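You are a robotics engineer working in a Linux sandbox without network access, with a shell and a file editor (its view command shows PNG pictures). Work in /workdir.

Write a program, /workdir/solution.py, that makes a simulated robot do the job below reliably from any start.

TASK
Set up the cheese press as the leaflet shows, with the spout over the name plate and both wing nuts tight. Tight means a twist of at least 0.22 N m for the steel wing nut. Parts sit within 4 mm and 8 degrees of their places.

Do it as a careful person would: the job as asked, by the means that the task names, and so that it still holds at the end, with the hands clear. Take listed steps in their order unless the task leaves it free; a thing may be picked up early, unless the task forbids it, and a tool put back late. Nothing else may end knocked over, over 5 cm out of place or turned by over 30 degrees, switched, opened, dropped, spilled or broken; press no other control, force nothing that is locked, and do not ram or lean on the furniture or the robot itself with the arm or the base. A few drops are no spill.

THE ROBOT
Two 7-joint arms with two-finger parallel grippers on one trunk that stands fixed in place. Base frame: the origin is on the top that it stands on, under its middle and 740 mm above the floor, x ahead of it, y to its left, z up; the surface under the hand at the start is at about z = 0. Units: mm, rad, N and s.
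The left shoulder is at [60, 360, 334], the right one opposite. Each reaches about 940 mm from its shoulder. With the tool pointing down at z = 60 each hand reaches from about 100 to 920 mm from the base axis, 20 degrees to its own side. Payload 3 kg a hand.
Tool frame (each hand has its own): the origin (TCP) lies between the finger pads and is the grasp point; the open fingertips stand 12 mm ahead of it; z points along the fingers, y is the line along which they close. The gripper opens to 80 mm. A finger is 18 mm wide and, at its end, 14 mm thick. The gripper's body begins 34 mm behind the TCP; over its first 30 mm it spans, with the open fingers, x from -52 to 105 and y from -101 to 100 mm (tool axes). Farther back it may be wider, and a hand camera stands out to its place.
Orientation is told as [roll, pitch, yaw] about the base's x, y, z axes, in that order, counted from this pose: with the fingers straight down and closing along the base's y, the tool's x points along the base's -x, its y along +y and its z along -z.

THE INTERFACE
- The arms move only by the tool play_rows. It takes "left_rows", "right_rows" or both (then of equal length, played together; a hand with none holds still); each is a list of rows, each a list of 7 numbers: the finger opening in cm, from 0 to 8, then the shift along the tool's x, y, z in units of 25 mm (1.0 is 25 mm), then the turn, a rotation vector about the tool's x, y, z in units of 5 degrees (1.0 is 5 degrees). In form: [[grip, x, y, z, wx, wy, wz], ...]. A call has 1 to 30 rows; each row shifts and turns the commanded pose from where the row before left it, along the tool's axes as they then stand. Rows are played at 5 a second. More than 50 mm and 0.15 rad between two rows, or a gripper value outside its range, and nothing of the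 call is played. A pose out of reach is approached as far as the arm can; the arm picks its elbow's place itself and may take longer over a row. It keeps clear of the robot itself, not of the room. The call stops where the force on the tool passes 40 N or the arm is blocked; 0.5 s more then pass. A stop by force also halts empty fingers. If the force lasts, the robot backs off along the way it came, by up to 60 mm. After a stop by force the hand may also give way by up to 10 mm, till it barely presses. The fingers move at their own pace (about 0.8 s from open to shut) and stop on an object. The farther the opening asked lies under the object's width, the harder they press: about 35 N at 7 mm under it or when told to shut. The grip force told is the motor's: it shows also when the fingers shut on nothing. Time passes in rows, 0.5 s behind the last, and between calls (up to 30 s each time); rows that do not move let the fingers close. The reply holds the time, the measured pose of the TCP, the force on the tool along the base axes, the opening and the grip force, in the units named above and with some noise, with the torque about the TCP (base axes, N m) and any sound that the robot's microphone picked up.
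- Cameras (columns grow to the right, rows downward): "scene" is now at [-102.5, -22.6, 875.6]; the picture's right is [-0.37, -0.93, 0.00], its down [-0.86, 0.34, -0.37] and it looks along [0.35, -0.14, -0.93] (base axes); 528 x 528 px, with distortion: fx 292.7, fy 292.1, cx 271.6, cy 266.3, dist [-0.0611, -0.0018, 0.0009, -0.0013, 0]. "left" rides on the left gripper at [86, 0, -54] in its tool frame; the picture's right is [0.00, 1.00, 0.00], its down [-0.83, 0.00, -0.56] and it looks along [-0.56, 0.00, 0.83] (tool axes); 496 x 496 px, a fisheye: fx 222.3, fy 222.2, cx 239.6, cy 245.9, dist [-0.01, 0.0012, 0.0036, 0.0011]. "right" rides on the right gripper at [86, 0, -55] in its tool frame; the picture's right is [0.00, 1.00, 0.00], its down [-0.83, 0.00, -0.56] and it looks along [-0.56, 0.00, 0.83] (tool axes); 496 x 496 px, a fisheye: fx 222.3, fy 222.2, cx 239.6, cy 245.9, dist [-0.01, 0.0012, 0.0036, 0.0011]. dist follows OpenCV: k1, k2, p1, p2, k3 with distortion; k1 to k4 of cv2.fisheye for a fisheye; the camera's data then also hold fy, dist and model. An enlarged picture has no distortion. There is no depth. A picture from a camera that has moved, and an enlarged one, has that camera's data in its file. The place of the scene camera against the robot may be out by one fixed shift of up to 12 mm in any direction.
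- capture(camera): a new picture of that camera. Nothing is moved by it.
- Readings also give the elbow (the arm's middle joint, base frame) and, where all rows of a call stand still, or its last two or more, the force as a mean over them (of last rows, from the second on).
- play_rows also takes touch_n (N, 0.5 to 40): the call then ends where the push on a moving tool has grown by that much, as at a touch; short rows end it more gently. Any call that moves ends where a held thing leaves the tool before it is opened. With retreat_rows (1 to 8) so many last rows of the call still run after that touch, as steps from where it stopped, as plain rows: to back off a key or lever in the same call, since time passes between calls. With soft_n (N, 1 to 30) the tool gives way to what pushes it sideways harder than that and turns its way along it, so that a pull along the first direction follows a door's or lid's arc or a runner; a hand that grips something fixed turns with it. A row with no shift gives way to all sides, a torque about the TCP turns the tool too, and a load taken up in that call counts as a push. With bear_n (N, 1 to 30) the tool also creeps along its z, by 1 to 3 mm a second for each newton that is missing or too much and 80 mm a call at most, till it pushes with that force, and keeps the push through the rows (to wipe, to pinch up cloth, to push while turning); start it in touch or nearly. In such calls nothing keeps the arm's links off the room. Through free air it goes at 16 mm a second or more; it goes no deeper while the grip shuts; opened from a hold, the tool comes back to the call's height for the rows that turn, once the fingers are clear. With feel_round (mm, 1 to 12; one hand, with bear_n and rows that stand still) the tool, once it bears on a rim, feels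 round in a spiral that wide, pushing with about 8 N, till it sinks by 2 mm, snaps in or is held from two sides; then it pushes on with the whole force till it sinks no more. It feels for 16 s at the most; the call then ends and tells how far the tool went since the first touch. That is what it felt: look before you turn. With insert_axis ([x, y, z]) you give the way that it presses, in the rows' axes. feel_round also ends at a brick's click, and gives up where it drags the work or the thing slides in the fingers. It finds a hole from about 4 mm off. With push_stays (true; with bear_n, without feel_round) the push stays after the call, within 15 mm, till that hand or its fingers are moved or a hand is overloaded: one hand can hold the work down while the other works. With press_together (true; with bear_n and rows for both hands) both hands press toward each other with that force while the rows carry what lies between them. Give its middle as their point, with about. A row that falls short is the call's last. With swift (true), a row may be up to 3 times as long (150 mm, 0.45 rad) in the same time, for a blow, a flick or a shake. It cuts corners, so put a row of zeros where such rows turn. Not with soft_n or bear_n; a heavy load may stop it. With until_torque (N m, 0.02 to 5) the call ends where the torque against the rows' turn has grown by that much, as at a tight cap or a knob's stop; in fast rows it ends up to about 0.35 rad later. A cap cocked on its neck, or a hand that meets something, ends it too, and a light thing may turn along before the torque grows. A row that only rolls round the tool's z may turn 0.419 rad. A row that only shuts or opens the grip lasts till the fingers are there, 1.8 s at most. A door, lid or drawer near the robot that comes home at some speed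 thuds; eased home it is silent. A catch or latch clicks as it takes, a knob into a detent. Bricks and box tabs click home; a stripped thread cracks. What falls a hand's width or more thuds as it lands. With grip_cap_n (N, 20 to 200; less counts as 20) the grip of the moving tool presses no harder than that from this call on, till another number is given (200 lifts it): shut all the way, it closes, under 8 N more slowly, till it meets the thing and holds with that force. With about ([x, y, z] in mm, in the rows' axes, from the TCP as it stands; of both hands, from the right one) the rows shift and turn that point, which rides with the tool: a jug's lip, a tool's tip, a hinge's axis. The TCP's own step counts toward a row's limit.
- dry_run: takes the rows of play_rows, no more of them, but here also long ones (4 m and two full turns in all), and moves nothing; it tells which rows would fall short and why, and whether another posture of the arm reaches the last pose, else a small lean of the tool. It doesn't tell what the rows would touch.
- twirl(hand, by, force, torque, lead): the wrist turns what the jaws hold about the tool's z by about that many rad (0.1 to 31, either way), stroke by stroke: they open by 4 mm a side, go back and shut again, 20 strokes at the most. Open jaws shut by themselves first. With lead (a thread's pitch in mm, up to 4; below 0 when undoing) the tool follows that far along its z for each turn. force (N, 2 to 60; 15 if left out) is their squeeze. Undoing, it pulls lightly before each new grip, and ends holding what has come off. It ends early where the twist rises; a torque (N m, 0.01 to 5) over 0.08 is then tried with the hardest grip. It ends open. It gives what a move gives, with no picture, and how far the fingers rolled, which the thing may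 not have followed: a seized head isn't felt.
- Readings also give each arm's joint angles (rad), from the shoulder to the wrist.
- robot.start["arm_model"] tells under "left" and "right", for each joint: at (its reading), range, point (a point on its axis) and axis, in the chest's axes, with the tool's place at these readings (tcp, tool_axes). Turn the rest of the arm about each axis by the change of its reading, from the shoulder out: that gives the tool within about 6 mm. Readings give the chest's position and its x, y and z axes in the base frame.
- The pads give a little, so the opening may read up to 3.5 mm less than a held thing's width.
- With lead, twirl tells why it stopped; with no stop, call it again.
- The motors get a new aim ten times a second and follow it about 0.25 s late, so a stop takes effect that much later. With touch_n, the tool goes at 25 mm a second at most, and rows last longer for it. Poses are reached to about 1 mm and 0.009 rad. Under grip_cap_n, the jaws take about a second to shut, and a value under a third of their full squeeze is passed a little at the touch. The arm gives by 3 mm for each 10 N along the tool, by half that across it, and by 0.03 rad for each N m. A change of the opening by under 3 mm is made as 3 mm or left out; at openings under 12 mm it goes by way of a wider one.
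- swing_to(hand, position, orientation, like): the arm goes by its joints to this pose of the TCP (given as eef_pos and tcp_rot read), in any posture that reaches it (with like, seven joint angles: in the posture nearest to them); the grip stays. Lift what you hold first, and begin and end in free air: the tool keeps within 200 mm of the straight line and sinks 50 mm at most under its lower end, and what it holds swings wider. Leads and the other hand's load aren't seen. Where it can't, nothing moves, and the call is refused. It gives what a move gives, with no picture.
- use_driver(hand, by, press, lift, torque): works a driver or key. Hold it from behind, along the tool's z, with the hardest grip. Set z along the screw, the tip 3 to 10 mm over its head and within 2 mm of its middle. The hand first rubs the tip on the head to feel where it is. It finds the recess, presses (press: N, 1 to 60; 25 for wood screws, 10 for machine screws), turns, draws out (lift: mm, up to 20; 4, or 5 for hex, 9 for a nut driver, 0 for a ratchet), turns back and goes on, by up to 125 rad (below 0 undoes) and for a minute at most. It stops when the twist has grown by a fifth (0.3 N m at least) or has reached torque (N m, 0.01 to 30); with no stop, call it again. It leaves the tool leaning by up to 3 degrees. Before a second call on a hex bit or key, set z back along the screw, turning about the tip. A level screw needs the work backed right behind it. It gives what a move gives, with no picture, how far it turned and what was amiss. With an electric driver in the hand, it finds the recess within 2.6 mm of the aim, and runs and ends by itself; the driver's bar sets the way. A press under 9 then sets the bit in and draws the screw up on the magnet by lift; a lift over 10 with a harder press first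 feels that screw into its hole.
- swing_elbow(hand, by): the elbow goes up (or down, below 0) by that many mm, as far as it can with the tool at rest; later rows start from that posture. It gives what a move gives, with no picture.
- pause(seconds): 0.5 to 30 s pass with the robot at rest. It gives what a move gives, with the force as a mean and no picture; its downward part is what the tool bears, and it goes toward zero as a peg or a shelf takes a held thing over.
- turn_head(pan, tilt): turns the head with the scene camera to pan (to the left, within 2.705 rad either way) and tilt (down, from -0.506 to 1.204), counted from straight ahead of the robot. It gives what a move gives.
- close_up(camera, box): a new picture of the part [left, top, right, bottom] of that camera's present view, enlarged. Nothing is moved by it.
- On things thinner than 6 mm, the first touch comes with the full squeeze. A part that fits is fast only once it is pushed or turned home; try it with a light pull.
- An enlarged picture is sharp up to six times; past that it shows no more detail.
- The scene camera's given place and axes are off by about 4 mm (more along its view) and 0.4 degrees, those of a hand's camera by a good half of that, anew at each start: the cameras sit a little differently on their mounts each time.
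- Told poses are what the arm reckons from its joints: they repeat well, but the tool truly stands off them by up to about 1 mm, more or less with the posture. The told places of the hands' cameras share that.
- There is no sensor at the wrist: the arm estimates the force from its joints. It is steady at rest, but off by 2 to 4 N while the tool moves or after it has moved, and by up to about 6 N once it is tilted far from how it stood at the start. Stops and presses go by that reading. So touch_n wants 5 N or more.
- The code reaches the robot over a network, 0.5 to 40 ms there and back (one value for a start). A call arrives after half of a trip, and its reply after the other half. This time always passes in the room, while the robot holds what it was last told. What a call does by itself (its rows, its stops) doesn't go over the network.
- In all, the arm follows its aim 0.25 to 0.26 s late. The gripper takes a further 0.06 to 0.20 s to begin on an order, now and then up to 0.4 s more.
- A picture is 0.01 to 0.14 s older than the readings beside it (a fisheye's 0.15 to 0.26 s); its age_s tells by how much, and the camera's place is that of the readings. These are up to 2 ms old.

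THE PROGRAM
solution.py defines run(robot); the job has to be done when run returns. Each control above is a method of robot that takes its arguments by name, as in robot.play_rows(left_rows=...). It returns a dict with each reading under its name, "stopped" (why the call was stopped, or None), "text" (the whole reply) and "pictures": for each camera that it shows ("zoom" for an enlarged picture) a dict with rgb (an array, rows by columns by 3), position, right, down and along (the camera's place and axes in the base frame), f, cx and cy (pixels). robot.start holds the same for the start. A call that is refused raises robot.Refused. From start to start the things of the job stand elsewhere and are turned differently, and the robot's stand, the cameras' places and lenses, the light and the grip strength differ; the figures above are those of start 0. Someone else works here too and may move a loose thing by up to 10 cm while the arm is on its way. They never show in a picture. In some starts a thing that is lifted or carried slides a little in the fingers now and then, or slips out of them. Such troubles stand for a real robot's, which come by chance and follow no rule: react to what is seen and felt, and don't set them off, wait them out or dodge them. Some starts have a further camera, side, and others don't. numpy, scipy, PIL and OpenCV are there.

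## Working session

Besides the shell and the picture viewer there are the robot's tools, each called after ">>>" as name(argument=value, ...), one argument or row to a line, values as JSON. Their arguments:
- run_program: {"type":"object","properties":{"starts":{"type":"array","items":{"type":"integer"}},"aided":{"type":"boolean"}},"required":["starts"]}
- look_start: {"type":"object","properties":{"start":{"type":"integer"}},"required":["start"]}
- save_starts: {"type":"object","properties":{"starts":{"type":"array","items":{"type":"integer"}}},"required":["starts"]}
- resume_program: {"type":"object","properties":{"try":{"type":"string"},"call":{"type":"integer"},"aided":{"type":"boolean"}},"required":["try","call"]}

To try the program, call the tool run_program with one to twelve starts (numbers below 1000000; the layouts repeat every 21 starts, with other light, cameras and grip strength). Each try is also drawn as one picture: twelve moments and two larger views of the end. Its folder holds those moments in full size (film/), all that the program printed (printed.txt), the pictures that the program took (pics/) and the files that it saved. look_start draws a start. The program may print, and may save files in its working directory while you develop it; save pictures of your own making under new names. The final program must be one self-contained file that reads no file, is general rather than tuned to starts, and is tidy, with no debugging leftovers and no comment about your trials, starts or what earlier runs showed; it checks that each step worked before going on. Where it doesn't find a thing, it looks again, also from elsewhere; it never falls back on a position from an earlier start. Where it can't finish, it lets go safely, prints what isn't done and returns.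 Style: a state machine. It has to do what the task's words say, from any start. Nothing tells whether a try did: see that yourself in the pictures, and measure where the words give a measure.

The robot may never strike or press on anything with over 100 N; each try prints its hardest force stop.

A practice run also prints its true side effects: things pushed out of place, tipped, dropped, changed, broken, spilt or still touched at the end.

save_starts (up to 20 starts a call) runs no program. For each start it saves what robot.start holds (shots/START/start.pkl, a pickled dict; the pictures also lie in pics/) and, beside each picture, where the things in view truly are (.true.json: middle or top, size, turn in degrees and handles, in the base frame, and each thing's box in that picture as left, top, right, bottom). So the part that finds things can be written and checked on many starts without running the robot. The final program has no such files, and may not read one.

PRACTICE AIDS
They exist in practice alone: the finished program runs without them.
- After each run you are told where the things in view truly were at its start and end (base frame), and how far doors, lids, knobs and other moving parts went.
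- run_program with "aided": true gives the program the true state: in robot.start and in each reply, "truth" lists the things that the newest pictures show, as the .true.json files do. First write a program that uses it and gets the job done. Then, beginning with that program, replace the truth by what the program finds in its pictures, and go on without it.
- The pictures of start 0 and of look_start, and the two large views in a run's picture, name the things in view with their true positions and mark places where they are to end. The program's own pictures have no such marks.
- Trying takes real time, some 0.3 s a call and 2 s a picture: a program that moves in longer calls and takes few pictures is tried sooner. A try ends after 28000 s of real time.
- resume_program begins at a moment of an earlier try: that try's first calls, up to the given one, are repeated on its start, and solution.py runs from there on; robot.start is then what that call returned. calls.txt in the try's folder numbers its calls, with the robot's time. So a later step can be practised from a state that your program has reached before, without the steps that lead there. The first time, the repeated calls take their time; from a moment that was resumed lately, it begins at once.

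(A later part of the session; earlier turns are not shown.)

```bash
cd /workdir && for s in 35 28; do awk '/STATE approach/{f=1} /placed 2/{f=0} f' runs/031_start$s/log.txt | grep -v "pic \|cpu\|swing" | cut -c1-150; echo; done
```

```text
STATE approach call 34 t29 placed 0 setbacks 0
  #39 play_ l t41.3 p[315.0, 497.4, 111.5] r[0.0, 0.299, -0.958] F[1.3, 0.1, 0.3] T[0.14, 0.3, -0.03] g16.5/0    
   locate m0.85 n208 moved [-1.3  2.2 -0. ] -0.2deg
=refit drip tray True m0.85 n208 at [247.8 457.7  10. ] err [-0.2  0.7  0. ] yaw -70/-70.0 tilt 0/0
  #43 play_ l t43.2 p[314.6, 499.7, 111.6] r[0.0, 0.299, -0.958] F[1.3, -0.6, 0.5] T[0.13, 0.23, -0.01] g16.5/0    
  #44 play_ l t46.5 p[313.7, 500.1, 44.7] r[0.0, 0.298, -0.957] F[0.4, 0.7, 1.1] T[-0.02, 0.18, 0.0] g16.5/0 {'touch_n': 8}   
   locate m0.84 n238 moved [0.1 0.5 0. ] 0.1deg
=refit drip tray True m0.84 n238 at [248.  458.2  10. ] err [-0.   1.2  0. ] yaw -70/-70.0 tilt 0/0
STATE grasp call 47 t48 placed 0 setbacks 0
  #48 play_ l t48.6 p[314.4, 500.3, 44.8] r[0.0, 0.301, -0.958] F[0.0, 0.7, 1.1] T[-0.02, 0.09, -0.01] g16.5/0    
  #49 play_ l t49.4 p[314.4, 500.7, 44.1] r[0.0, 0.299, -0.958] F[0.2, 0.5, 0.8] T[0.01, 0.11, 0.02] g16.5/0    
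  #50 play_ l t51.1 p[313.6, 500.6, 22.4] r[0.0, 0.301, -0.958] F[0.9, 0.4, 1.7] T[0.03, 0.07, 0.04] g16.5/0 {'touch_n': 6.0}   
  #51 play_ l t52.2 p[313.5, 500.7, 22.3] r[-0.002, 0.3, -0.96] F[0.9, 1.0, 1.4] T[-0.06, 0.11, -0.04] g4.0/37    
  #55 play_ l t55.5 p[313.4, 501.5, 113.2] r[0.003, 0.3, -0.956] F[1.5, -0.2, -1.5] T[0.18, 0.1, -0.06] g4.0/37    
STATE carry call 55 t56 placed 0 setbacks 0
=grip drip tray [0.87, 0.47, 0.32, 0.44, 0.58, 0.43, 0.79, 0.35, 0.53, 0.43, 0.51] [ -8.5 -62.2  24.1] at [250.1 459.5  96.8] err [ 0.1  0.5 -0.2] yaw
STATE seat call 60 t61 placed 0 setbacks 0
=grip drip tray [0.86, 0.61, 0.55, 0.49, 0.31, 0.47, 0.44, 0.5, 0.72, 0.74] [ -8.5 -62.2  24.1] at [322.9 165.  265.1] err [-0.1  0.  -0.9] yaw -105/-
   locate m0.91 n144 moved [-2.5  1.7  0. ] 0.1deg
=press True at [333.7 163.  111.1] err [-2.3  1.   1.1] yaw -105/-104.0 tilt 0/0
  #64 play_ l t63.0 p[397.0, 163.7, 277.5] r[-0.047, 0.292, -1.585] F[0.6, 0.6, 0.3] T[-0.08, -0.02, -0.07] g4.0/37    
  #65 play_ l t65.7 p[396.8, 163.8, 79.5] r[-0.047, 0.292, -1.585] F[-0.7, 0.3, -0.8] T[-0.06, -0.16, -0.07] g4.0/36    
=grip drip tray [0.84, 0.57, 0.63, 0.51, 0.42, 0.62, 0.45, 0.51, 0.75, 0.75] [ -8.5 -62.2  24.1] at [320.  166.3  67.1] err [-0.   0.3  0.1] yaw -105/
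   locate m0.81 n94 moved [ 0.5 -0.4 -0. ] -0.1deg
  #69 play_ l t67.8 p[398.0, 164.4, 80.4] r[-0.047, 0.292, -1.585] F[-0.5, 0.3, -0.9] T[-0.09, -0.17, -0.13] g4.0/36    
  #70 play_ l t68.5 p[397.8, 164.3, 80.4] r[-0.047, 0.292, -1.585] F[-0.6, 0.3, -0.8] T[-0.08, -0.18, -0.14] g4.0/37    
  #71 play_ l t69.2 p[397.3, 163.0, 79.9] r[-0.047, 0.292, -1.585] F[-0.1, 0.7, -0.6] T[-0.14, -0.21, -0.13] g4.0/37    
  #72 play_ l t69.9 p[398.2, 164.5, 79.2] r[-0.047, 0.292, -1.583] F[-0.4, 0.7, -0.8] T[-0.14, -0.23, -0.16] g4.0/37    
  #73 play_ l t70.7 p[397.3, 163.3, 79.8] r[-0.047, 0.292, -1.585] F[0.1, 1.0, -1.3] T[-0.04, -0.12, -0.14] g4.0/37    
  #74 play_ l t73.0 p[397.8, 163.8, 63.2] r[-0.044, 0.292, -1.583] F[-0.7, 0.7, 0.4] T[-0.02, -0.33, -0.04] g4.0/37 {'touch_n': 6.0}   
  #75 play_ l t73.7 p[397.6, 163.9, 58.9] r[-0.044, 0.292, -1.583] F[-1.0, 0.4, 0.8] T[0.1, -0.29, 0.03] g4.0/37 {'touch_n': 6.0}   
  #76 play_ l t74.8 p[397.5, 164.1, 53.9] r[-0.045, 0.292, -1.583] F[-1.3, 0.9, 5.7] T[0.02, -0.11, -0.01] g4.0/37 {'touch_n': 6.0}   
=let_in drip tray True foot 31.1
  #77 play_ l t76.2 p[397.5, 164.3, 53.9] r[-0.044, 0.292, -1.583] F[-0.6, -0.1, 1.5] T[0.04, -0.05, -0.04] g16.1/0    
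  #78 play_ l t77.5 p[396.7, 163.9, 93.2] r[-0.044, 0.292, -1.583] F[1.1, -0.5, -0.2] T[0.1, 0.25, 0.01] g16.1/0    
STATE check call 78 t78 placed 0 setbacks 0
  #82 play_ l t80.9 p[397.3, 163.8, 276.1] r[-0.044, 0.292, -1.583] F[-0.3, -1.1, 1.1] T[0.23, 0.03, -0.01] g16.1/0    
   locate m0.84 n240 moved [-0.4  0.6  0. ] 0.4deg
=refit drip tray True m0.83 n240 at [320.3 166.7  42. ] err [ 0.3  0.7 -0. ] yaw -104/-104.0 tilt 0/0
STATE choose call 82 t81 placed 1 setbacks 0
=plan curd hoop right cost 0.7 (0.0 0.3) press grasp [ 0. 44. 70.] lean 0.00 [ 1.35  0.28  0.    2.19 -0.    0.68 -0.48] [ 1.03  0.21 -0.    1.81  0. 
STATE approach call 82 t81 placed 1 setbacks 0
  #87 play_ r t90.7 p[181.7, 185.4, 159.5] r[-0.003, 0.004, 1.831] F[0.9, -1.3, -0.2] T[0.17, 0.28, -0.14] g16.3/0    
   locate m0.82 n134 moved [-1.5  1.3  0. ] -0.3deg
=refit curd hoop True m0.82 n134 at [137.6 175.1  37.5] err [-0.4 -0.9 -0.5] yaw -76/-57.0 tilt 0/0
  #91 play_ r t92.6 p[180.7, 185.9, 159.5] r[-0.003, 0.004, 1.824] F[0.4, -0.8, -0.1] T[0.25, 0.05, -0.14] g16.3/0    
  #92 play_ r t95.7 p[180.5, 186.8, 97.2] r[-0.003, 0.004, 1.822] F[-0.2, -0.1, 0.6] T[0.11, 0.14, -0.02] g16.3/0 {'touch_n': 8}   
   locate m0.79 n120 moved [0.  0.1 0. ] 3.4deg
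=refit curd hoop True m0.79 n120 at [137.6 175.2  37.5] err [-0.4 -0.8 -0.5] yaw -72/-57.0 tilt 0/0
STATE grasp call 95 t97 placed 1 setbacks 0
  #96 play_ r t97.6 p[179.6, 189.3, 97.7] r[-0.004, 0.003, 1.885] F[0.0, -1.5, 0.1] T[0.43, 0.0, -0.01] g16.3/0    
  #97 play_ r t98.3 p[180.2, 189.7, 97.5] r[0.003, -0.002, 1.89] F[0.5, -1.3, -0.9] T[0.25, 0.17, -0.12] g16.3/0    
  #98 play_ r t99.0 p[180.2, 188.4, 96.7] r[0.003, -0.002, 1.89] F[0.3, -0.8, -0.8] T[0.02, 0.11, -0.11] g16.3/0    
  #99 play_ r t99.8 p[180.1, 189.6, 96.7] r[0.003, -0.002, 1.89] F[-0.2, -1.2, -0.9] T[0.17, 0.05, -0.12] g16.3/0    
  #100 play_ r t101.7 p[179.7, 189.2, 70.0] r[0.002, -0.002, 1.89] F[-1.0, 0.8, 0.7] T[0.08, -0.01, -0.11] g16.3/0 {'touch_n': 6.0}   
  #101 play_ r t102.6 p[179.7, 189.2, 70.1] r[0.0, -0.003, 1.89] F[-1.0, 1.3, 0.6] T[0.17, -0.13, -0.13] g3.7/36    
  #104 play_ r t105.6 p[179.2, 188.9, 160.3] r[-0.004, -0.002, 1.89] F[-0.8, -1.0, -4.2] T[0.24, -0.12, -0.15] g3.7/37    
STATE carry call 104 t106 placed 1 setbacks 0
=grip curd hoop [0.88, 0.89, 0.53, 0.49, 0.68, 0.28, 0.49, 0.42, 0.4] [ 0.9 44.4 70.1] at [137.7 174.7 127.3] err [-0.3 -0.3  0.3] yaw -73/-56.0 tilt 
STATE seat call 107 t109 placed 1 setbacks 0
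=grip curd hoop [0.82, 0.54, 0.59, 0.65, 0.31, 0.64, 0.45, 0.35] [ 0.9 44.4 70.1] at [333.  163.6 292.2] err [ 0.  -0.4  0.2] yaw -82/-66.0 tilt 0/0
   locate m0.84 n330 moved [ 0.8 -1.8  0. ] 0.3deg
=press True at [334.6 161.2 111.1] err [-1.4 -0.8  1.1] yaw -104/-104.0 tilt 0/0
  #110 play_ r t111.6 p[377.9, 169.0, 324.6] r[0.001, -0.004, 1.724] F[-0.7, 1.0, -4.2] T[-0.04, -0.14, -0.22] g3.7/37    
  #111 play_ r t114.3 p[378.6, 168.4, 133.8] r[-0.001, -0.002, 1.733] F[0.1, -0.5, -2.1] T[0.17, -0.05, -0.03] g3.7/37    
=grip curd hoop [0.88, 0.55, 0.55, 0.65, 0.33, 0.66, 0.47, 0.4] [ 0.9 44.4 70.1] at [334.9 160.6 101.6] err [-0.1 -0.4  0.6] yaw -82/-65.0 tilt 0/0
   locate m0.74 n115 moved [-0.8  1.   0. ] 0.0deg
  #115 play_ r t116.2 p[377.0, 169.3, 134.0] r[-0.001, -0.002, 1.733] F[0.2, -0.3, -2.7] T[0.19, 0.09, -0.03] g3.7/37    
  #116 play_ r t116.9 p[377.1, 169.2, 134.0] r[-0.001, -0.002, 1.733] F[0.1, -0.2, -2.6] T[0.18, 0.09, -0.03] g3.7/37    
  #117 play_ r t117.7 p[378.0, 170.6, 133.9] r[-0.001, -0.002, 1.733] F[-0.4, 0.0, -2.5] T[0.15, -0.03, -0.07] g3.7/37    
  #118 play_ r t118.4 p[377.1, 170.0, 135.0] r[-0.001, -0.002, 1.733] F[-0.4, 0.2, -2.9] T[0.15, -0.04, -0.08] g3.7/37    
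  #119 play_ r t119.1 p[378.2, 169.8, 133.2] r[0.007, -0.005, 1.726] F[0.2, 0.5, -3.2] T[0.16, -0.18, -0.03] g3.7/37    
  #120 play_ r t121.6 p[378.1, 169.6, 113.4] r[0.005, -0.005, 1.726] F[0.0, 0.6, -2.7] T[0.11, 0.04, 0.03] g3.7/36 {'touch_n': 6.0}   
  #121 play_ r t122.3 p[378.1, 169.8, 109.5] r[0.005, -0.005, 1.726] F[-0.5, 1.2, -2.3] T[0.02, -0.22, 0.01] g3.7/37 {'touch_n': 6.0}   
  #122 play_ r t123.8 p[377.9, 169.9, 106.2] r[0.007, -0.005, 1.726] F[-0.4, 0.6, -1.7] T[0.15, -0.17, -0.09] g3.7/37 {'touch_n': 6.0} ["stopped in ro
  #123 play_ r t124.5 p[378.0, 169.8, 106.9] r[0.006, -0.005, 1.726] F[-0.2, 0.9, -2.5] T[0.09, -0.19, -0.11] g3.7/37    
  #124 play_ r t126.1 p[377.8, 169.7, 106.1] r[0.007, -0.004, 1.726] F[-0.5, 0.2, -1.1] T[0.04, -0.05, -0.09] g3.7/37 {'touch_n': 6.0} ["stopped in ro
=let_in curd hoop True foot 36.3
  #125 play_ r t127.1 p[377.9, 169.8, 106.2] r[0.007, -0.004, 1.726] F[-0.6, 0.2, 0.9] T[0.1, 0.08, -0.05] g15.6/0    
  #126 play_ r t128.4 p[377.6, 169.7, 146.3] r[0.007, -0.004, 1.726] F[-0.2, -0.7, -0.9] T[0.23, 0.18, -0.09] g15.6/0    
STATE check call 126 t128 placed 1 setbacks 0
  #130 play_ r t131.8 p[377.0, 169.3, 325.8] r[0.007, -0.005, 1.728] F[-0.2, -0.1, -1.3] T[0.13, 0.17, -0.25] g15.6/0    
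   locate m0.75 n124 moved [-0.4  0.9  0. ] 4.6deg
=refit curd hoop True m0.74 n126 at [333.4 163.1  73.5] err [-0.6  0.1 -0.5] yaw -76/-66.0 tilt 0/0
STATE approach call 174 t173 placed 3 setbacks 0
  #177 play_ l t180.3 p[441.2, 471.4, 130.9] r[0.0, 0.0, 0.258] F[0.0, -1.0, 0.7] T[0.11, -0.04, -0.11] g66.2/0    
   locate m0.75 n103 moved [-0.1  2.3  0. ] -20.1deg
=refit pusher True m0.75 n103 at [441.  473.8  26. ] err [ 0.  -0.2  0. ] yaw -10/-58.0 tilt 0/0
STATE choose call 180 t181 placed 3 setbacks 0
=plan pusher left cost 2.1 (0.3 1.6) press grasp [ 0.  0. 41.] lean 0.00 [-0.29 -0.03 -0.    2.74 -0.    0.43 -0.47] [ 0.63 -0.62  0.    2.76  0.    1
STATE approach call 180 t181 placed 3 setbacks 0
  #182 play_ l t183.9 p[440.7, 473.8, 130.9] r[-0.002, 0.0, -0.177] F[0.0, -0.3, -1.5] T[0.09, 0.04, -0.09] g66.2/0    
   locate m0.79 n102 moved [-0.1 -0.1  0. ] -21.3deg
=refit pusher True m0.80 n102 at [440.8 473.7  26. ] err [-0.2 -0.3  0. ] yaw -41/-58.0 tilt 0/0
STATE choose call 185 t185 placed 3 setbacks 0
=plan pusher left cost 2.0 (0.3 1.6) press grasp [ 0.  0. 41.] lean 0.00 [-0.29 -0.03  0.    2.74  0.    0.43 -0.47] [ 0.63 -0.62  0.    2.76  0.    1
STATE approach call 185 t185 placed 3 setbacks 0
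  #187 play_ l t187.2 p[440.8, 473.8, 130.8] r[-0.002, 0.0, -0.185] F[0.0, -0.3, -1.4] T[0.05, 0.03, -0.05] g66.2/0    
   locate m0.79 n102 moved [0.  0.1 0. ] -2.2deg
=refit pusher True m0.78 n103 at [440.9 473.7  26. ] err [-0.1 -0.3  0. ] yaw -14/-58.0 tilt 0/0
  #191 play_ l t189.1 p[440.8, 473.8, 130.8] r[-0.002, 0.0, -0.241] F[0.0, -1.6, -1.4] T[0.18, -0.09, -0.15] g66.2/0    
  #192 play_ l t192.0 p[441.1, 474.3, 74.5] r[-0.002, 0.0, -0.241] F[-0.6, -0.7, 1.0] T[0.11, -0.1, -0.01] g66.2/0 {'touch_n': 8}   
   locate m0.81 n102 moved [-0.2  0.3  0. ] -8.6deg
=refit pusher True m0.81 n102 at [440.6 474.   26. ] err [-0.4  0.   0. ] yaw -25/-58.0 tilt 0/0
STATE grasp call 195 t193 placed 3 setbacks 0
  #196 play_ l t194.3 p[440.7, 474.2, 74.3] r[-0.002, 0.0, -0.429] F[-0.7, -0.1, -0.6] T[0.11, 0.01, 0.05] g66.2/0    
  #197 play_ l t196.6 p[440.8, 474.1, 41.0] r[-0.002, 0.0, -0.427] F[0.5, -1.1, 0.6] T[0.26, 0.07, -0.05] g66.2/0 {'touch_n': 6.0}   
  #198 play_ l t198.2 p[440.8, 474.1, 41.0] r[-0.002, 0.0, -0.427] F[0.6, -1.0, 0.7] T[0.25, 0.07, -0.05] g41.8/37    
  #202 play_ l t201.2 p[440.2, 474.1, 130.9] r[-0.002, 0.0, -0.427] F[0.2, -0.7, 0.1] T[0.08, -0.01, -0.1] g41.8/37    
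STATE carry call 202 t201 placed 3 setbacks 0
=grip pusher [0.92, 0.92, 0.84, 0.55, 0.57, 0.27, 0.55, 0.47, 0.6] [ 0.2  0.4 41. ] at [440.3 474.4 115.7] err [-0.7  0.4 -0.3] yaw -25/-58.0 tilt 0/0
STATE seat call 207 t205 placed 3 setbacks 0
=grip pusher [0.9, 0.52, 0.6, 0.52, 0.44, 0.5, 0.5, 0.64] [ 0.2  0.4 41. ] at [335.1 161.7 280.9] err [ 0.1  0.7 -0.1] yaw -74/-107.0 tilt 0/0
   locate m0.82 n654 moved [-1.3  0.6  0. ] -0.2deg
=press True at [333.4 162.  111.1] err [-2.6 -0.   1.1] yaw -104/-104.0 tilt 0/0
  #211 play_ l t207.4 p[332.9, 161.8, 295.8] r[0.0, -0.002, -1.282] F[0.8, 0.3, -0.1] T[0.09, 0.11, -0.05] g41.8/36    
  #212 play_ l t209.5 p[332.3, 161.7, 166.8] r[0.0, -0.002, -1.282] F[0.3, 0.1, -0.5] T[-0.06, 0.06, -0.02] g41.8/37    
=grip pusher [0.91, 0.67, 0.56, 0.55, 0.38, 0.46, 0.43, 0.62] [ 0.2  0.4 41. ] at [332.6 161.9 152.2] err [-0.4  0.9  0.2] yaw -74/-107.0 tilt 0/0
   locate m0.78 n166 moved [ 0.1  1.8 -0. ] 0.0deg
  #217 play_ l t211.4 p[332.9, 162.9, 166.8] r[0.0, -0.002, -1.282] F[0.5, -0.5, -0.7] T[0.05, 0.06, -0.03] g41.8/37    
  #218 play_ l t212.2 p[332.9, 162.8, 166.8] r[0.0, -0.002, -1.282] F[0.6, -0.5, -0.7] T[0.06, 0.06, -0.02] g41.8/37    
  #219 play_ l t212.9 p[333.7, 164.2, 166.7] r[0.0, -0.002, -1.291] F[0.5, -0.5, -0.9] T[0.05, 0.02, -0.05] g41.8/37    
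  #220 play_ l t213.6 p[332.9, 163.3, 167.8] r[0.0, -0.002, -1.289] F[1.1, -0.4, -1.0] T[0.03, 0.05, 0.0] g41.8/37    
  #221 play_ l t214.3 p[332.9, 163.3, 167.4] r[-0.009, 0.0, -1.281] F[0.5, 0.0, -1.0] T[0.0, 0.01, -0.01] g41.8/37    
  #222 play_ l t216.3 p[333.2, 162.9, 153.3] r[-0.009, 0.0, -1.281] F[-0.2, 0.1, 1.1] T[0.05, -0.02, -0.06] g41.8/38 {'touch_n': 6.0}   
  #223 play_ l t217.4 p[333.2, 163.7, 141.0] r[-0.009, 0.0, -1.281] F[1.0, -0.3, 1.1] T[0.06, 0.15, -0.02] g41.8/37 {'touch_n': 6.0}   
  #224 play_ l t218.8 p[333.4, 163.5, 136.9] r[-0.009, 0.0, -1.281] F[0.5, -0.5, 2.4] T[0.04, 0.12, 0.07] g41.8/36 {'touch_n': 6.0} ["stopped in row 3
  #225 play_ l t219.6 p[333.2, 163.5, 138.2] r[-0.009, 0.0, -1.281] F[0.5, -0.4, 0.5] T[-0.02, 0.13, 0.06] g41.8/37    
  #226 play_ l t220.7 p[333.4, 163.5, 137.1] r[-0.009, 0.0, -1.281] F[0.5, -0.5, 1.0] T[-0.04, 0.08, -0.02] g41.8/37 {'touch_n': 6.0} ["stopped in row
=let_in pusher True foot 96.1
  #227 play_ l t221.8 p[333.4, 163.5, 137.1] r[-0.009, 0.0, -1.281] F[0.5, -0.6, 0.9] T[-0.04, 0.1, -0.02] g66.0/0    
  #228 play_ l t223.1 p[333.1, 163.6, 177.1] r[-0.005, 0.005, -1.282] F[0.3, -1.0, -0.5] T[0.16, -0.01, -0.07] g66.0/0    
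STATE check call 228 t223 placed 3 setbacks 0
  #232 play_ l t225.9 p[332.1, 163.6, 296.2] r[-0.007, 0.005, -1.283] F[-0.6, -0.9, -1.0] T[0.19, -0.07, -0.15] g66.0/0    
   locate m0.79 n102 moved [-0.7 -0.1  0. ] -1.8deg
=refit pusher True m0.78 n103 at [332.9 163.6 122. ] err [-0.1  0.6 -0. ] yaw -77/-107.0 tilt 0/0
STATE choose call 232 t226 placed 4 setbacks 0
=plan beam left cost 6.7 (2.4 3.0) press grasp [ 0.  0. 17.] lean 0.30 [ 1.18  0.45 -0.01  2.03 -0.14  0.94 -0.32] [ 0.85 -0.5  -0.1   2.71 -0.34  1.1
STATE approach call 232 t226 placed 4 setbacks 0
  #234 play_ l t230.1 p[287.3, -130.0, 107.4] r[0.004, 0.302, -1.581] F[-0.8, 0.1, 0.7] T[-0.1, -0.04, -0.13] g57.9/0    
   locate m0.96 n154 moved [ 0.8 -2.1  0. ] -0.2deg
=refit beam True m0.96 n154 at [ 288.6 -132.4   11. ] err [-1.4  0.6  0. ] yaw -91/-91.0 tilt 0/0
  #237 play_ l t232.0 p[288.5, -132.8, 106.7] r[0.004, 0.303, -1.59] F[-1.0, 0.9, 0.9] T[-0.13, 0.01, -0.12] g57.9/0    
  #238 play_ l t235.1 p[288.1, -132.7, 45.9] r[0.004, 0.303, -1.59] F[0.4, 0.8, 1.9] T[-0.02, 0.1, -0.02] g57.9/0 {'touch_n': 8}   
   locate m0.97 n110 moved [ 0.5 -0.3  0. ] 0.0deg
=refit beam True m0.97 n110 at [ 289.1 -132.7   11. ] err [-0.9  0.3  0. ] yaw -91/-91.0 tilt 0/0
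STATE grasp call 240 t236 placed 4 setbacks 0
  #241 play_ l t236.9 p[289.5, -132.8, 45.8] r[0.004, 0.303, -1.59] F[-0.1, 0.9, 1.4] T[-0.02, 0.03, -0.1] g57.9/0    
  #242 play_ l t237.7 p[288.5, -133.2, 45.8] r[-0.005, 0.298, -1.592] F[-0.3, 0.5, 0.8] T[0.02, 0.03, -0.09] g57.9/0    
  #243 play_ l t238.4 p[289.4, -131.8, 46.3] r[0.0, 0.3, -1.59] F[-0.1, 0.9, 0.5] T[0.01, 0.04, 0.0] g57.9/0    
< truncated lines 151-1204 >
....88 at [354.9 -27.7 186. ] err [-0.1  1.3 -7. ] yaw -5/28.0 tilt 0/2
=found wing nut 0.81 at [388.  143.4 221.6] err [-1.   0.4 11.6] yaw -68/-26.0 tilt 0/0
=found wing nut 0.80 at [355.1 -29.9 220.4] err [ 0.1  0.1 -0.6] yaw 168/168.0 tilt 0/0
=clutter 767.0 [[558.0, 709.0, 1.0, 70.0, 46.0, 12.0, 0.0, 175.0, 0.0], [682.0, 618.0, 2.0, 52.0, 38.0, 12.0, 0.0, 175.0, 0.0], [711.0, 497.0, 2.0, 54
STATE tighten call 700 t784 placed 9 setbacks 3
  #702 play_ l t791.8 p[388.0, 142.9, 275.5] r[-0.003, 0.004, 0.523] F[-0.1, 0.4, 1.2] T[-0.08, -0.02, 0.04] g53.1/0    
  #703 play_ l t792.5 p[388.1, 143.1, 255.3] r[-0.003, 0.004, 0.523] F[-0.6, -0.1, 0.7] T[-0.22, -0.13, 0.2] g53.1/0    
  #704 play_ l t793.2 p[388.0, 143.1, 255.4] r[-0.003, 0.004, 0.523] F[-0.6, -0.2, 0.5] T[-0.21, -0.12, 0.18] g53.1/0    
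  #708 play_ l t796.2 p[388.0, 142.7, 254.8] r[0.0, -0.002, -2.087] F[-0.6, -0.2, 1.0] T[-0.18, -0.1, 0.08] g53.1/0    
   locate m0.33 n180 moved [ 0.3 -2.3  0.7] 140.7deg
!! tighten: the wing nut is not seen on its rod
STATE recover call 711 t797 placed 9 setbacks 4
  #713 play_ l t801.3 p[387.7, 143.2, 295.0] r[0.0, -0.002, -2.077] F[-1.2, 0.5, 1.1] T[-0.19, -0.33, 0.09] g53.1/0    
  #714 play_ l t802.4 p[388.1, 143.2, 320.4] r[0.0, -0.002, -2.077] F[-1.7, 0.0, 1.4] T[-0.13, -0.27, 0.07] g53.1/0    
STATE survey call 714 t802 placed 9 setbacks 4
=press True at [371.8  57.3 111.1] err [-0.2  0.3  1.1] yaw -101/-101.0 tilt 0/0
=found leaflet 0.65 at [ 616.  -188.   132.5]
=found base 0.87 at [371.8  57.3 111.1] err [-0.2  0.3  1.1] yaw -101/-101.0 tilt 0/0
=found drip tray 0.82 at [359.7  59.2  42. ] err [ 0.7  1.2 -0. ] yaw -97/-97.0 tilt 0/0
=found curd hoop 0.87 at [372.1  59.1  73.5] err [-1.9  2.1  0.5] yaw -82/157.0 tilt 0/0
=found follower 0.81 at [375.4  58.5 101.5] err [2.4 2.5 0.5] yaw -70/-178.0 tilt 0/0
=found pusher 0.57 at [373.4  59.4 122. ] err [-0.6  3.4 -0. ] yaw 61/158.0 tilt 0/0
=found beam 0.94 at [371.5  57.5 159. ] err [-0.5  0.5 -1. ] yaw 79/79.0 tilt 0/4
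=found spring 0.92 at [389.  144.5 186. ] err [-0.   0.5  4. ] yaw -53/110.0 tilt 0/0
=found spring 0.88 at [354.5 -27.6 186. ] err [-0.5  1.4 -7. ] yaw -5/28.0 tilt 0/2
=found wing nut 0.81 at [388.  143.4 221.6] err [-1.   0.4 11.6] yaw -69/-26.0 tilt 0/0
=found wing nut 0.80 at [354.7 -29.7 220.4] err [-0.3  0.3 -0.6] yaw 168/168.0 tilt 0/0
=clutter 767.0 [[557.0, 717.0, 1.0, 74.0, 45.0, 12.0, 0.0, 175.0, 0.0], [684.0, 624.0, 2.0, 58.0, 39.0, 12.0, 0.0, 175.0, 0.0], [711.0, 499.0, 2.0, 57
STATE tighten call 732 t811 placed 9 setbacks 4
  #734 play_ l t819.0 p[387.8, 143.3, 275.5] r[-0.002, 0.002, 0.522] F[-0.6, 1.2, 0.6] T[-0.22, -0.27, 0.13] g53.1/0    
  #735 play_ l t819.7 p[387.7, 143.0, 254.9] r[-0.002, 0.002, 0.522] F[-0.5, 1.3, 0.9] T[-0.4, -0.17, 0.14] g53.1/0    
  #736 play_ l t820.4 p[387.7, 143.1, 255.1] r[-0.002, 0.002, 0.522] F[-0.5, 1.2, 0.9] T[-0.39, -0.14, 0.15] g53.1/0    
  #737 play_ l t821.1 p[387.7, 143.1, 255.1] r[-0.002, 0.002, 0.522] F[-0.4, 1.3, 0.9] T[-0.4, -0.12, 0.14] g53.1/0    
  #741 play_ l t824.1 p[388.1, 143.2, 255.3] r[0.0, 0.0, -2.086] F[0.4, -0.1, 2.0] T[-0.09, -0.24, 0.23] g53.1/0    
   locate m0.30 n176 moved [-5.5 -3.3 -0.1] 59.0deg
!! tighten: the wing nut is not seen on its rod
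STATE recover call 744 t825 placed 9 setbacks 5
  #746 play_ l t829.2 p[388.1, 143.7, 295.4] r[0.0, 0.0, -2.076] F[-0.7, -0.3, 0.4] T[-0.18, -0.28, 0.04] g53.1/0    
  #747 play_ l t830.3 p[387.9, 143.8, 319.7] r[0.0, 0.0, -2.076] F[0.5, 1.1, 0.9] T[-0.42, -0.01, 0.08] g53.1/0    
STATE survey call 747 t830 placed 9 setbacks 5
=press True at [371.7  57.  111.1] err [-0.3 -0.   1.1] yaw -101/-101.0 tilt 0/0
=found leaflet 0.64 at [ 616.5 -196.5  132.5]
=found base 0.87 at [371.7  57.  111.1] err [-0.3 -0.   1.1] yaw -101/-101.0 tilt 0/0
=found drip tray 0.82 at [359.6  58.9  42. ] err [ 0.6  0.9 -0. ] yaw -97/-97.0 tilt 0/0
=found curd hoop 0.87 at [372.   58.7  73.5] err [-2.   1.7  0.5] yaw -82/157.0 tilt 0/0
=found follower 0.81 at [375.2  58.1 101.5] err [2.2 2.1 0.5] yaw -70/-178.0 tilt 0/0
=found pusher 0.57 at [373.2  59.1 122. ] err [-0.8  3.1 -0. ] yaw 61/158.0 tilt 0/0
=found beam 0.94 at [371.3  57.2 159. ] err [-0.7  0.2 -1. ] yaw 79/79.0 tilt 0/4
=found spring 0.92 at [388.8 144.2 186. ] err [-0.2  0.2  4. ] yaw -53/110.0 tilt 0/0
=found spring 0.88 at [354.3 -27.9 186. ] err [-0.7  1.1 -7. ] yaw -5/28.0 tilt 0/2
=found wing nut 0.81 at [387.9 143.1 221.6] err [-1.1  0.1 11.6] yaw -69/-26.0 tilt 0/0
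=found wing nut 0.80 at [354.5 -30.1 220.4] err [-0.5 -0.1 -0.6] yaw 168/168.0 tilt 0/0
=clutter 767.0 [[559.0, 709.0, 1.0, 71.0, 46.0, 12.0, 0.0, 175.0, 0.0], [681.0, 620.0, 2.0, 56.0, 36.0, 12.0, 0.0, 175.0, 0.0], [711.0, 499.0, 2.0, 57
STATE tighten call 766 t840 placed 9 setbacks 5
  #768 play_ l t847.4 p[387.7, 143.4, 275.2] r[0.002, -0.001, 0.52] F[-0.6, 0.6, 2.5] T[-0.13, -0.3, 0.13] g53.1/0    
  #769 play_ l t848.1 p[387.8, 143.1, 255.3] r[0.002, -0.001, 0.52] F[-0.3, 1.2, 1.1] T[-0.35, -0.19, 0.18] g53.1/0    
  #770 play_ l t848.9 p[387.8, 143.0, 255.5] r[0.002, -0.001, 0.52] F[-0.2, 1.2, 1.2] T[-0.33, -0.18, 0.15] g53.1/0    
  #774 play_ l t851.9 p[387.5, 142.6, 255.2] r[-0.002, 0.0, -2.084] F[-0.4, 0.4, 0.8] T[-0.08, -0.2, 0.12] g53.1/0    
   locate m0.32 n188 moved [-5.7 -3.6 -1.4] 39.4deg
!! tighten: the wing nut is not seen on its rod
STATE recover call 777 t853 placed 9 setbacks 6
  #779 play_ l t857.0 p[387.9, 142.8, 295.3] r[-0.002, 0.0, -2.075] F[-0.6, 0.8, 0.0] T[-0.15, -0.13, 0.04] g53.1/0    
  #780 play_ l t858.1 p[387.7, 143.0, 319.7] r[-0.002, 0.0, -2.075] F[0.0, 1.2, -0.9] T[-0.09, -0.17, 0.14] g53.1/0    
STATE survey call 780 t858 placed 9 setbacks 6
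=press True at [371.6  57.3 111.1] err [-0.4  0.3  1.1] yaw -101/-101.0 tilt 0/0
=found leaflet 0.64 at [ 616.5 -196.5  132.5]
=found base 0.87 at [371.6  57.3 111.1] err [-0.4  0.3  1.1] yaw -101/-101.0 tilt 0/0
=found drip tray 0.82 at [359.5  59.2  42. ] err [ 0.5  1.2 -0. ] yaw -97/-97.0 tilt 0/0
=found curd hoop 0.87 at [371.9  59.1  73.5] err [-2.1  2.1  0.5] yaw -82/157.0 tilt 0/0
=found follower 0.81 at [375.2  58.5 101.5] err [2.2 2.5 0.5] yaw -70/-178.0 tilt 0/0
=found pusher 0.57 at [373.2  59.4 122. ] err [-0.8  3.4 -0. ] yaw 61/158.0 tilt 0/0
=found beam 0.94 at [371.3  57.5 159. ] err [-0.7  0.5 -1. ] yaw 79/79.0 tilt 0/4
=found spring 0.92 at [388.7 144.5 186. ] err [-0.3  0.5  4. ] yaw -53/110.0 tilt 0/0
=found spring 0.88 at [354.4 -27.6 186. ] err [-0.6  1.4 -7. ] yaw -5/28.0 tilt 0/2
=found wing nut 0.81 at [387.7 143.4 221.6] err [-1.3  0.4 11.6] yaw -69/-26.0 tilt 0/0
=found wing nut 0.80 at [354.6 -29.8 220.4] err [-0.4  0.2 -0.6] yaw 168/168.0 tilt 0/0
=clutter 767.0 [[556.0, 716.0, 1.0, 74.0, 43.0, 12.0, 0.0, 175.0, 0.0], [682.0, 622.0, 2.0, 57.0, 38.0, 12.0, 0.0, 175.0, 0.0], [711.0, 498.0, 2.0, 56
STATE tighten call 798 t866 placed 9 setbacks 6
  #800 play_ l t874.8 p[387.5, 143.5, 274.7] r[-0.002, 0.002, 0.522] F[0.6, -1.4, 0.0] T[0.0, 0.0, 0.2] g53.1/0    
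  #801 play_ l t875.5 p[387.9, 143.0, 254.9] r[0.0, 0.003, 0.522] F[0.0, -1.3, 2.0] T[-0.11, 0.0, 0.27] g53.1/0    
  #802 play_ l t876.2 p[387.9, 143.1, 255.3] r[-0.002, 0.003, 0.522] F[-0.1, -1.2, 1.9] T[-0.1, -0.02, 0.29] g53.1/0    
  #806 play_ l t879.2 p[387.7, 142.6, 255.0] r[-0.002, -0.002, -2.086] F[-1.3, 0.8, 1.2] T[-0.13, -0.27, 0.15] g53.1/0    
   locate m0.32 n188 moved [-5.6 -3.9 -1.4] 39.2deg
!! tighten: the wing nut is not seen on its rod
STATE recover call 809 t880 placed 9 setbacks 7
  #811 play_ l t884.3 p[387.3, 142.7, 294.8] r[-0.002, -0.002, -2.077] F[-1.4, -0.1, 1.2] T[-0.16, -0.14, 0.09] g53.1/0    
  #812 play_ l t885.5 p[387.6, 143.1, 320.1] r[-0.002, -0.002, -2.077] F[-0.9, 1.2, 0.6] T[-0.15, -0.18, 0.06] g53.1/0    
STATE survey call 812 t886 placed 9 setbacks 7
=press True at [372.   57.2 111.1] err [0.  0.2 1.1] yaw -101/-101.0 tilt 0/0
=found leaflet 0.64 at [ 616.5 -196.5  132.5]
=found base 0.87 at [372.   57.2 111.1] err [0.  0.2 1.1] yaw -101/-101.0 tilt 0/0
=found drip tray 0.82 at [359.9  59.1  42. ] err [ 0.9  1.1 -0. ] yaw -97/-97.0 tilt 0/0
=found curd hoop 0.87 at [372.3  59.   73.5] err [-1.7  2.   0.5] yaw -81/157.0 tilt 0/0
=found follower 0.81 at [375.6  58.4 101.5] err [2.6 2.4 0.5] yaw -70/-178.0 tilt 0/0
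=found pusher 0.57 at [373.6  59.3 122. ] err [-0.4  3.3 -0. ] yaw 61/158.0 tilt 0/0
=found beam 0.94 at [371.7  57.4 159. ] err [-0.3  0.4 -1. ] yaw 79/79.0 tilt 0/4
=found spring 0.92 at [388.9 144.5 186. ] err [-0.1  0.5  4. ] yaw -53/110.0 tilt 0/0
=found spring 0.88 at [354.9 -27.7 186. ] err [-0.1  1.3 -7. ] yaw -5/28.0 tilt 0/2
=found wing nut 0.81 at [388.  143.4 221.6] err [-1.   0.4 11.6] yaw -68/-26.0 tilt 0/0
=found wing nut 0.80 at [355.1 -29.9 220.4] err [ 0.1  0.1 -0.6] yaw 168/168.0 tilt 0/0
=clutter 767.0 [[559.0, 710.0, 1.0, 71.0, 46.0, 12.0, 0.0, 175.0, 0.0], [684.0, 622.0, 2.0, 57.0, 39.0, 12.0, 0.0, 175.0, 0.0], [711.0, 498.0, 2.0, 56
STATE tighten call 831 t895 placed 9 setbacks 7
  #833 play_ l t902.5 p[387.8, 142.9, 275.3] r[-0.001, -0.002, 0.525] F[-0.9, 0.2, 3.5] T[-0.15, -0.2, 0.2] g53.1/0    
  #834 play_ l t903.2 p[387.4, 143.6, 255.0] r[-0.001, -0.002, 0.525] F[-0.8, 0.7, 2.2] T[-0.28, -0.23, 0.19] g53.1/0    
  #835 play_ l t904.0 p[388.5, 143.5, 255.2] r[-0.001, -0.002, 0.525] F[-1.2, 0.9, 2.1] T[-0.27, -0.32, 0.16] g53.1/0    
  #836 play_ l t904.7 p[388.4, 143.5, 255.2] r[-0.001, -0.002, 0.525] F[-1.1, 1.0, 2.0] T[-0.29, -0.28, 0.12] g53.1/0    
  #837 play_ l t905.4 p[388.5, 143.5, 255.2] r[-0.001, -0.002, 0.525] F[-1.1, 1.0, 2.0] T[-0.28, -0.29, 0.12] g53.1/0    
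  #841 play_ l t908.4 p[388.1, 142.2, 254.9] r[-0.005, -0.002, -2.087] F[-1.4, 0.8, 1.9] T[-0.22, -0.23, 0.15] g53.1/0    
   locate m0.31 n178 moved [-1.4 -1.7  0.6] -2.8deg
!! tighten: the wing nut is not seen on its rod
STATE recover call 844 t909 placed 9 setbacks 8
  #846 play_ l t913.5 p[387.9, 142.4, 294.9] r[-0.003, -0.002, -2.079] F[-0.6, -0.1, -1.4] T[-0.04, -0.1, 0.04] g53.1/0    
  #847 play_ l t914.6 p[388.1, 142.7, 320.2] r[-0.003, -0.002, -2.079] F[-0.5, 0.8, 0.2] T[-0.12, -0.11, 0.01] g53.1/0    
STATE survey call 847 t915 placed 9 setbacks 8
=press True at [371.9  57.2 111.1] err [-0.1  0.2  1.1] yaw -101/-101.0 tilt 0/0
=found leaflet 0.64 at [ 616.5 -196.4  132.5]
=found base 0.87 at [371.9  57.2 111.1] err [-0.1  0.2  1.1] yaw -101/-101.0 tilt 0/0
=found drip tray 0.82 at [359.7  59.   42. ] err [ 0.7  1.  -0. ] yaw -97/-97.0 tilt 0/0
=found curd hoop 0.87 at [372.2  58.9  73.5] err [-1.8  1.9  0.5] yaw -82/157.0 tilt 0/0
=found follower 0.81 at [375.4  58.3 101.5] err [2.4 2.3 0.5] yaw -70/-178.0 tilt 0/0
=found pusher 0.57 at [373.4  59.3 122. ] err [-0.6  3.3 -0. ] yaw 61/158.0 tilt 0/0
=found beam 0.94 at [371.5  57.4 159. ] err [-0.5  0.4 -1. ] yaw 79/79.0 tilt 0/4
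=found spring 0.92 at [388.9 144.4 186. ] err [-0.1  0.4  4. ] yaw -53/110.0 tilt 0/0
=found spring 0.88 at [354.6 -27.7 186. ] err [-0.4  1.3 -7. ] yaw -5/28.0 tilt 0/2
=found wing nut 0.81 at [388.  143.3 221.6] err [-1.   0.3 11.6] yaw -69/-26.0 tilt 0/0
=found wing nut 0.80 at [354.8 -29.9 220.4] err [-0.2  0.1 -0.6] yaw 168/168.0 tilt 0/0
=clutter 767.0 [[556.0, 717.0, 1.0, 74.0, 43.0, 12.0, 0.0, 175.0, 0.0], [681.0, 620.0, 2.0, 56.0, 36.0, 12.0, 0.0, 175.0, 0.0], [711.0, 499.0, 2.0, 57
STATE tighten call 866 t924 placed 9 setbacks 8
  #868 play_ l t931.2 p[388.0, 143.4, 275.1] r[0.0, 0.003, 0.525] F[-0.8, -1.4, 1.9] T[0.05, -0.26, 0.23] g53.1/0    
  #869 play_ l t931.9 p[388.2, 142.9, 255.6] r[0.002, 0.003, 0.525] F[-0.7, -0.3, 2.9] T[-0.17, -0.15, 0.22] g53.1/0    
  #870 play_ l t932.6 p[388.1, 142.9, 255.1] r[0.0, 0.003, 0.525] F[-0.8, -0.1, 3.1] T[-0.17, -0.14, 0.25] g53.1/0    
  #871 play_ l t933.3 p[388.1, 142.9, 255.2] r[0.0, 0.003, 0.525] F[-0.9, -0.1, 3.0] T[-0.17, -0.16, 0.23] g53.1/0    
  #875 play_ l t936.3 p[387.6, 143.2, 254.7] r[0.002, -0.002, -2.084] F[0.3, 0.6, 1.8] T[-0.18, -0.14, 0.28] g53.1/0    
   locate m0.32 n179 moved [ 0.1 -2.3  0.4] 139.9deg
!! tighten: the wing nut is not seen on its rod
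STATE recover call 878 t937 placed 9 setbacks 9
  #880 play_ l t941.4 p[387.3, 143.6, 294.9] r[0.002, -0.002, -2.075] F[0.5, 0.3, 1.8] T[-0.17, -0.08, 0.01] g53.1/0    
  #881 play_ l t942.5 p[387.4, 143.7, 320.1] r[0.002, -0.002, -2.075] F[-0.1, 1.2, 0.9] T[-0.25, -0.29, 0.04] g53.1/0    
STATE survey call 881 t942 placed 9 setbacks 9
=press True at [372.1  57.1 111.1] err [0.1 0.1 1.1] yaw -101/-101.0 tilt 0/0
=found leaflet 0.64 at [ 616.5 -196.5  132.5]
=found base 0.87 at [372.1  57.1 111.1] err [0.1 0.1 1.1] yaw -101/-101.0 tilt 0/0
=found drip tray 0.82 at [359.9  59.   42. ] err [ 0.9  1.  -0. ] yaw -97/-97.0 tilt 0/0
=found curd hoop 0.87 at [372.4  58.9  73.5] err [-1.6  1.9  0.5] yaw -81/157.0 tilt 0/0
=found follower 0.81 at [375.6  58.3 101.5] err [2.6 2.3 0.5] yaw -70/-178.0 tilt 0/0
=found pusher 0.57 at [373.6  59.2 122. ] err [-0.4  3.2 -0. ] yaw 61/158.0 tilt 0/0
=found beam 0.94 at [371.7  57.3 159. ] err [-0.3  0.3 -1. ] yaw 79/79.0 tilt 0/4
=found spring 0.92 at [389.  144.4 186. ] err [-0.   0.4  4. ] yaw -53/110.0 tilt 0/0
=found spring 0.88 at [355.  -27.8 186. ] err [-0.   1.2 -7. ] yaw -5/28.0 tilt 0/2
=found wing nut 0.81 at [388.  143.3 221.6] err [-1.   0.3 11.6] yaw -68/-26.0 tilt 0/0
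=found wing nut 0.80 at [355.2 -30.  220.4] err [ 0.2 -0.  -0.6] yaw 168/168.0 tilt 0/0
=clutter 767.0 [[558.0, 709.0, 1.0, 72.0, 46.0, 12.0, 0.0, 175.0, 0.0], [682.0, 622.0, 2.0, 56.0, 38.0, 12.0, 0.0, 175.0, 0.0], [711.0, 498.0, 2.0, 56
STATE tighten call 900 t952 placed 9 setbacks 9
  #902 play_ l t960.1 p[388.1, 142.8, 275.0] r[0.0, -0.002, 0.524] F[1.0, 0.7, 2.0] T[-0.22, 0.01, 0.3] g53.1/0    
  #903 play_ l t960.8 p[387.4, 143.8, 255.6] r[0.0, -0.002, 0.525] F[-0.4, 0.7, 0.8] T[-0.25, -0.26, 0.37] g53.1/0    
  #904 play_ l t961.5 p[388.5, 142.6, 254.6] r[0.0, -0.002, 0.525] F[-1.7, 0.5, 0.5] T[-0.25, -0.33, 0.31] g53.1/0    
  #905 play_ l t962.2 p[388.4, 142.6, 254.6] r[0.0, -0.002, 0.525] F[-1.8, 0.4, 0.5] T[-0.23, -0.35, 0.3] g53.1/0    
  #906 play_ l t962.9 p[387.4, 143.8, 255.3] r[0.0, -0.002, 0.525] F[-2.1, 0.8, 0.7] T[-0.26, -0.46, 0.25] g53.1/0    
  #907 play_ l t963.6 p[387.7, 143.8, 255.2] r[0.0, -0.002, 0.525] F[-1.7, 0.8, 0.6] T[-0.25, -0.42, 0.23] g53.1/0    
  #911 play_ l t966.6 p[387.8, 143.6, 255.0] r[-0.004, -0.002, -2.085] F[-0.6, 0.8, 2.9] T[-0.09, -0.17, 0.21] g53.1/0    
   locate m0.32 n182 moved [ 0.1 -0.9 -1.1] -0.3deg
!! tighten: the wing nut is not seen on its rod
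STATE give_up call 914 t968 placed 9 setbacks 10
  #915 play_ l t969.2 p[387.7, 143.8, 295.1] r[-0.003, -0.002, -2.077] F[-0.1, 0.6, 2.1] T[-0.21, -0.1, 0.1] g53.1/0    
  #916 play_ l t970.4 p[387.6, 143.7, 319.9] r[-0.003, -0.002, -2.077] F[-0.5, 0.5, 1.2] T[-0.06, -0.18, 0.25] g53.1/0    
!! Not done: the wing nuts are not known to be tight
END [('press base', [372.0, 57.0, 110.0], -101.0, 0), ('drip tray', [359.0, 58.0, 42.0], -97.0, 0), ('curd hoop', [374.0, 57.0, 73.0], 157.0, 0), ('fo
```

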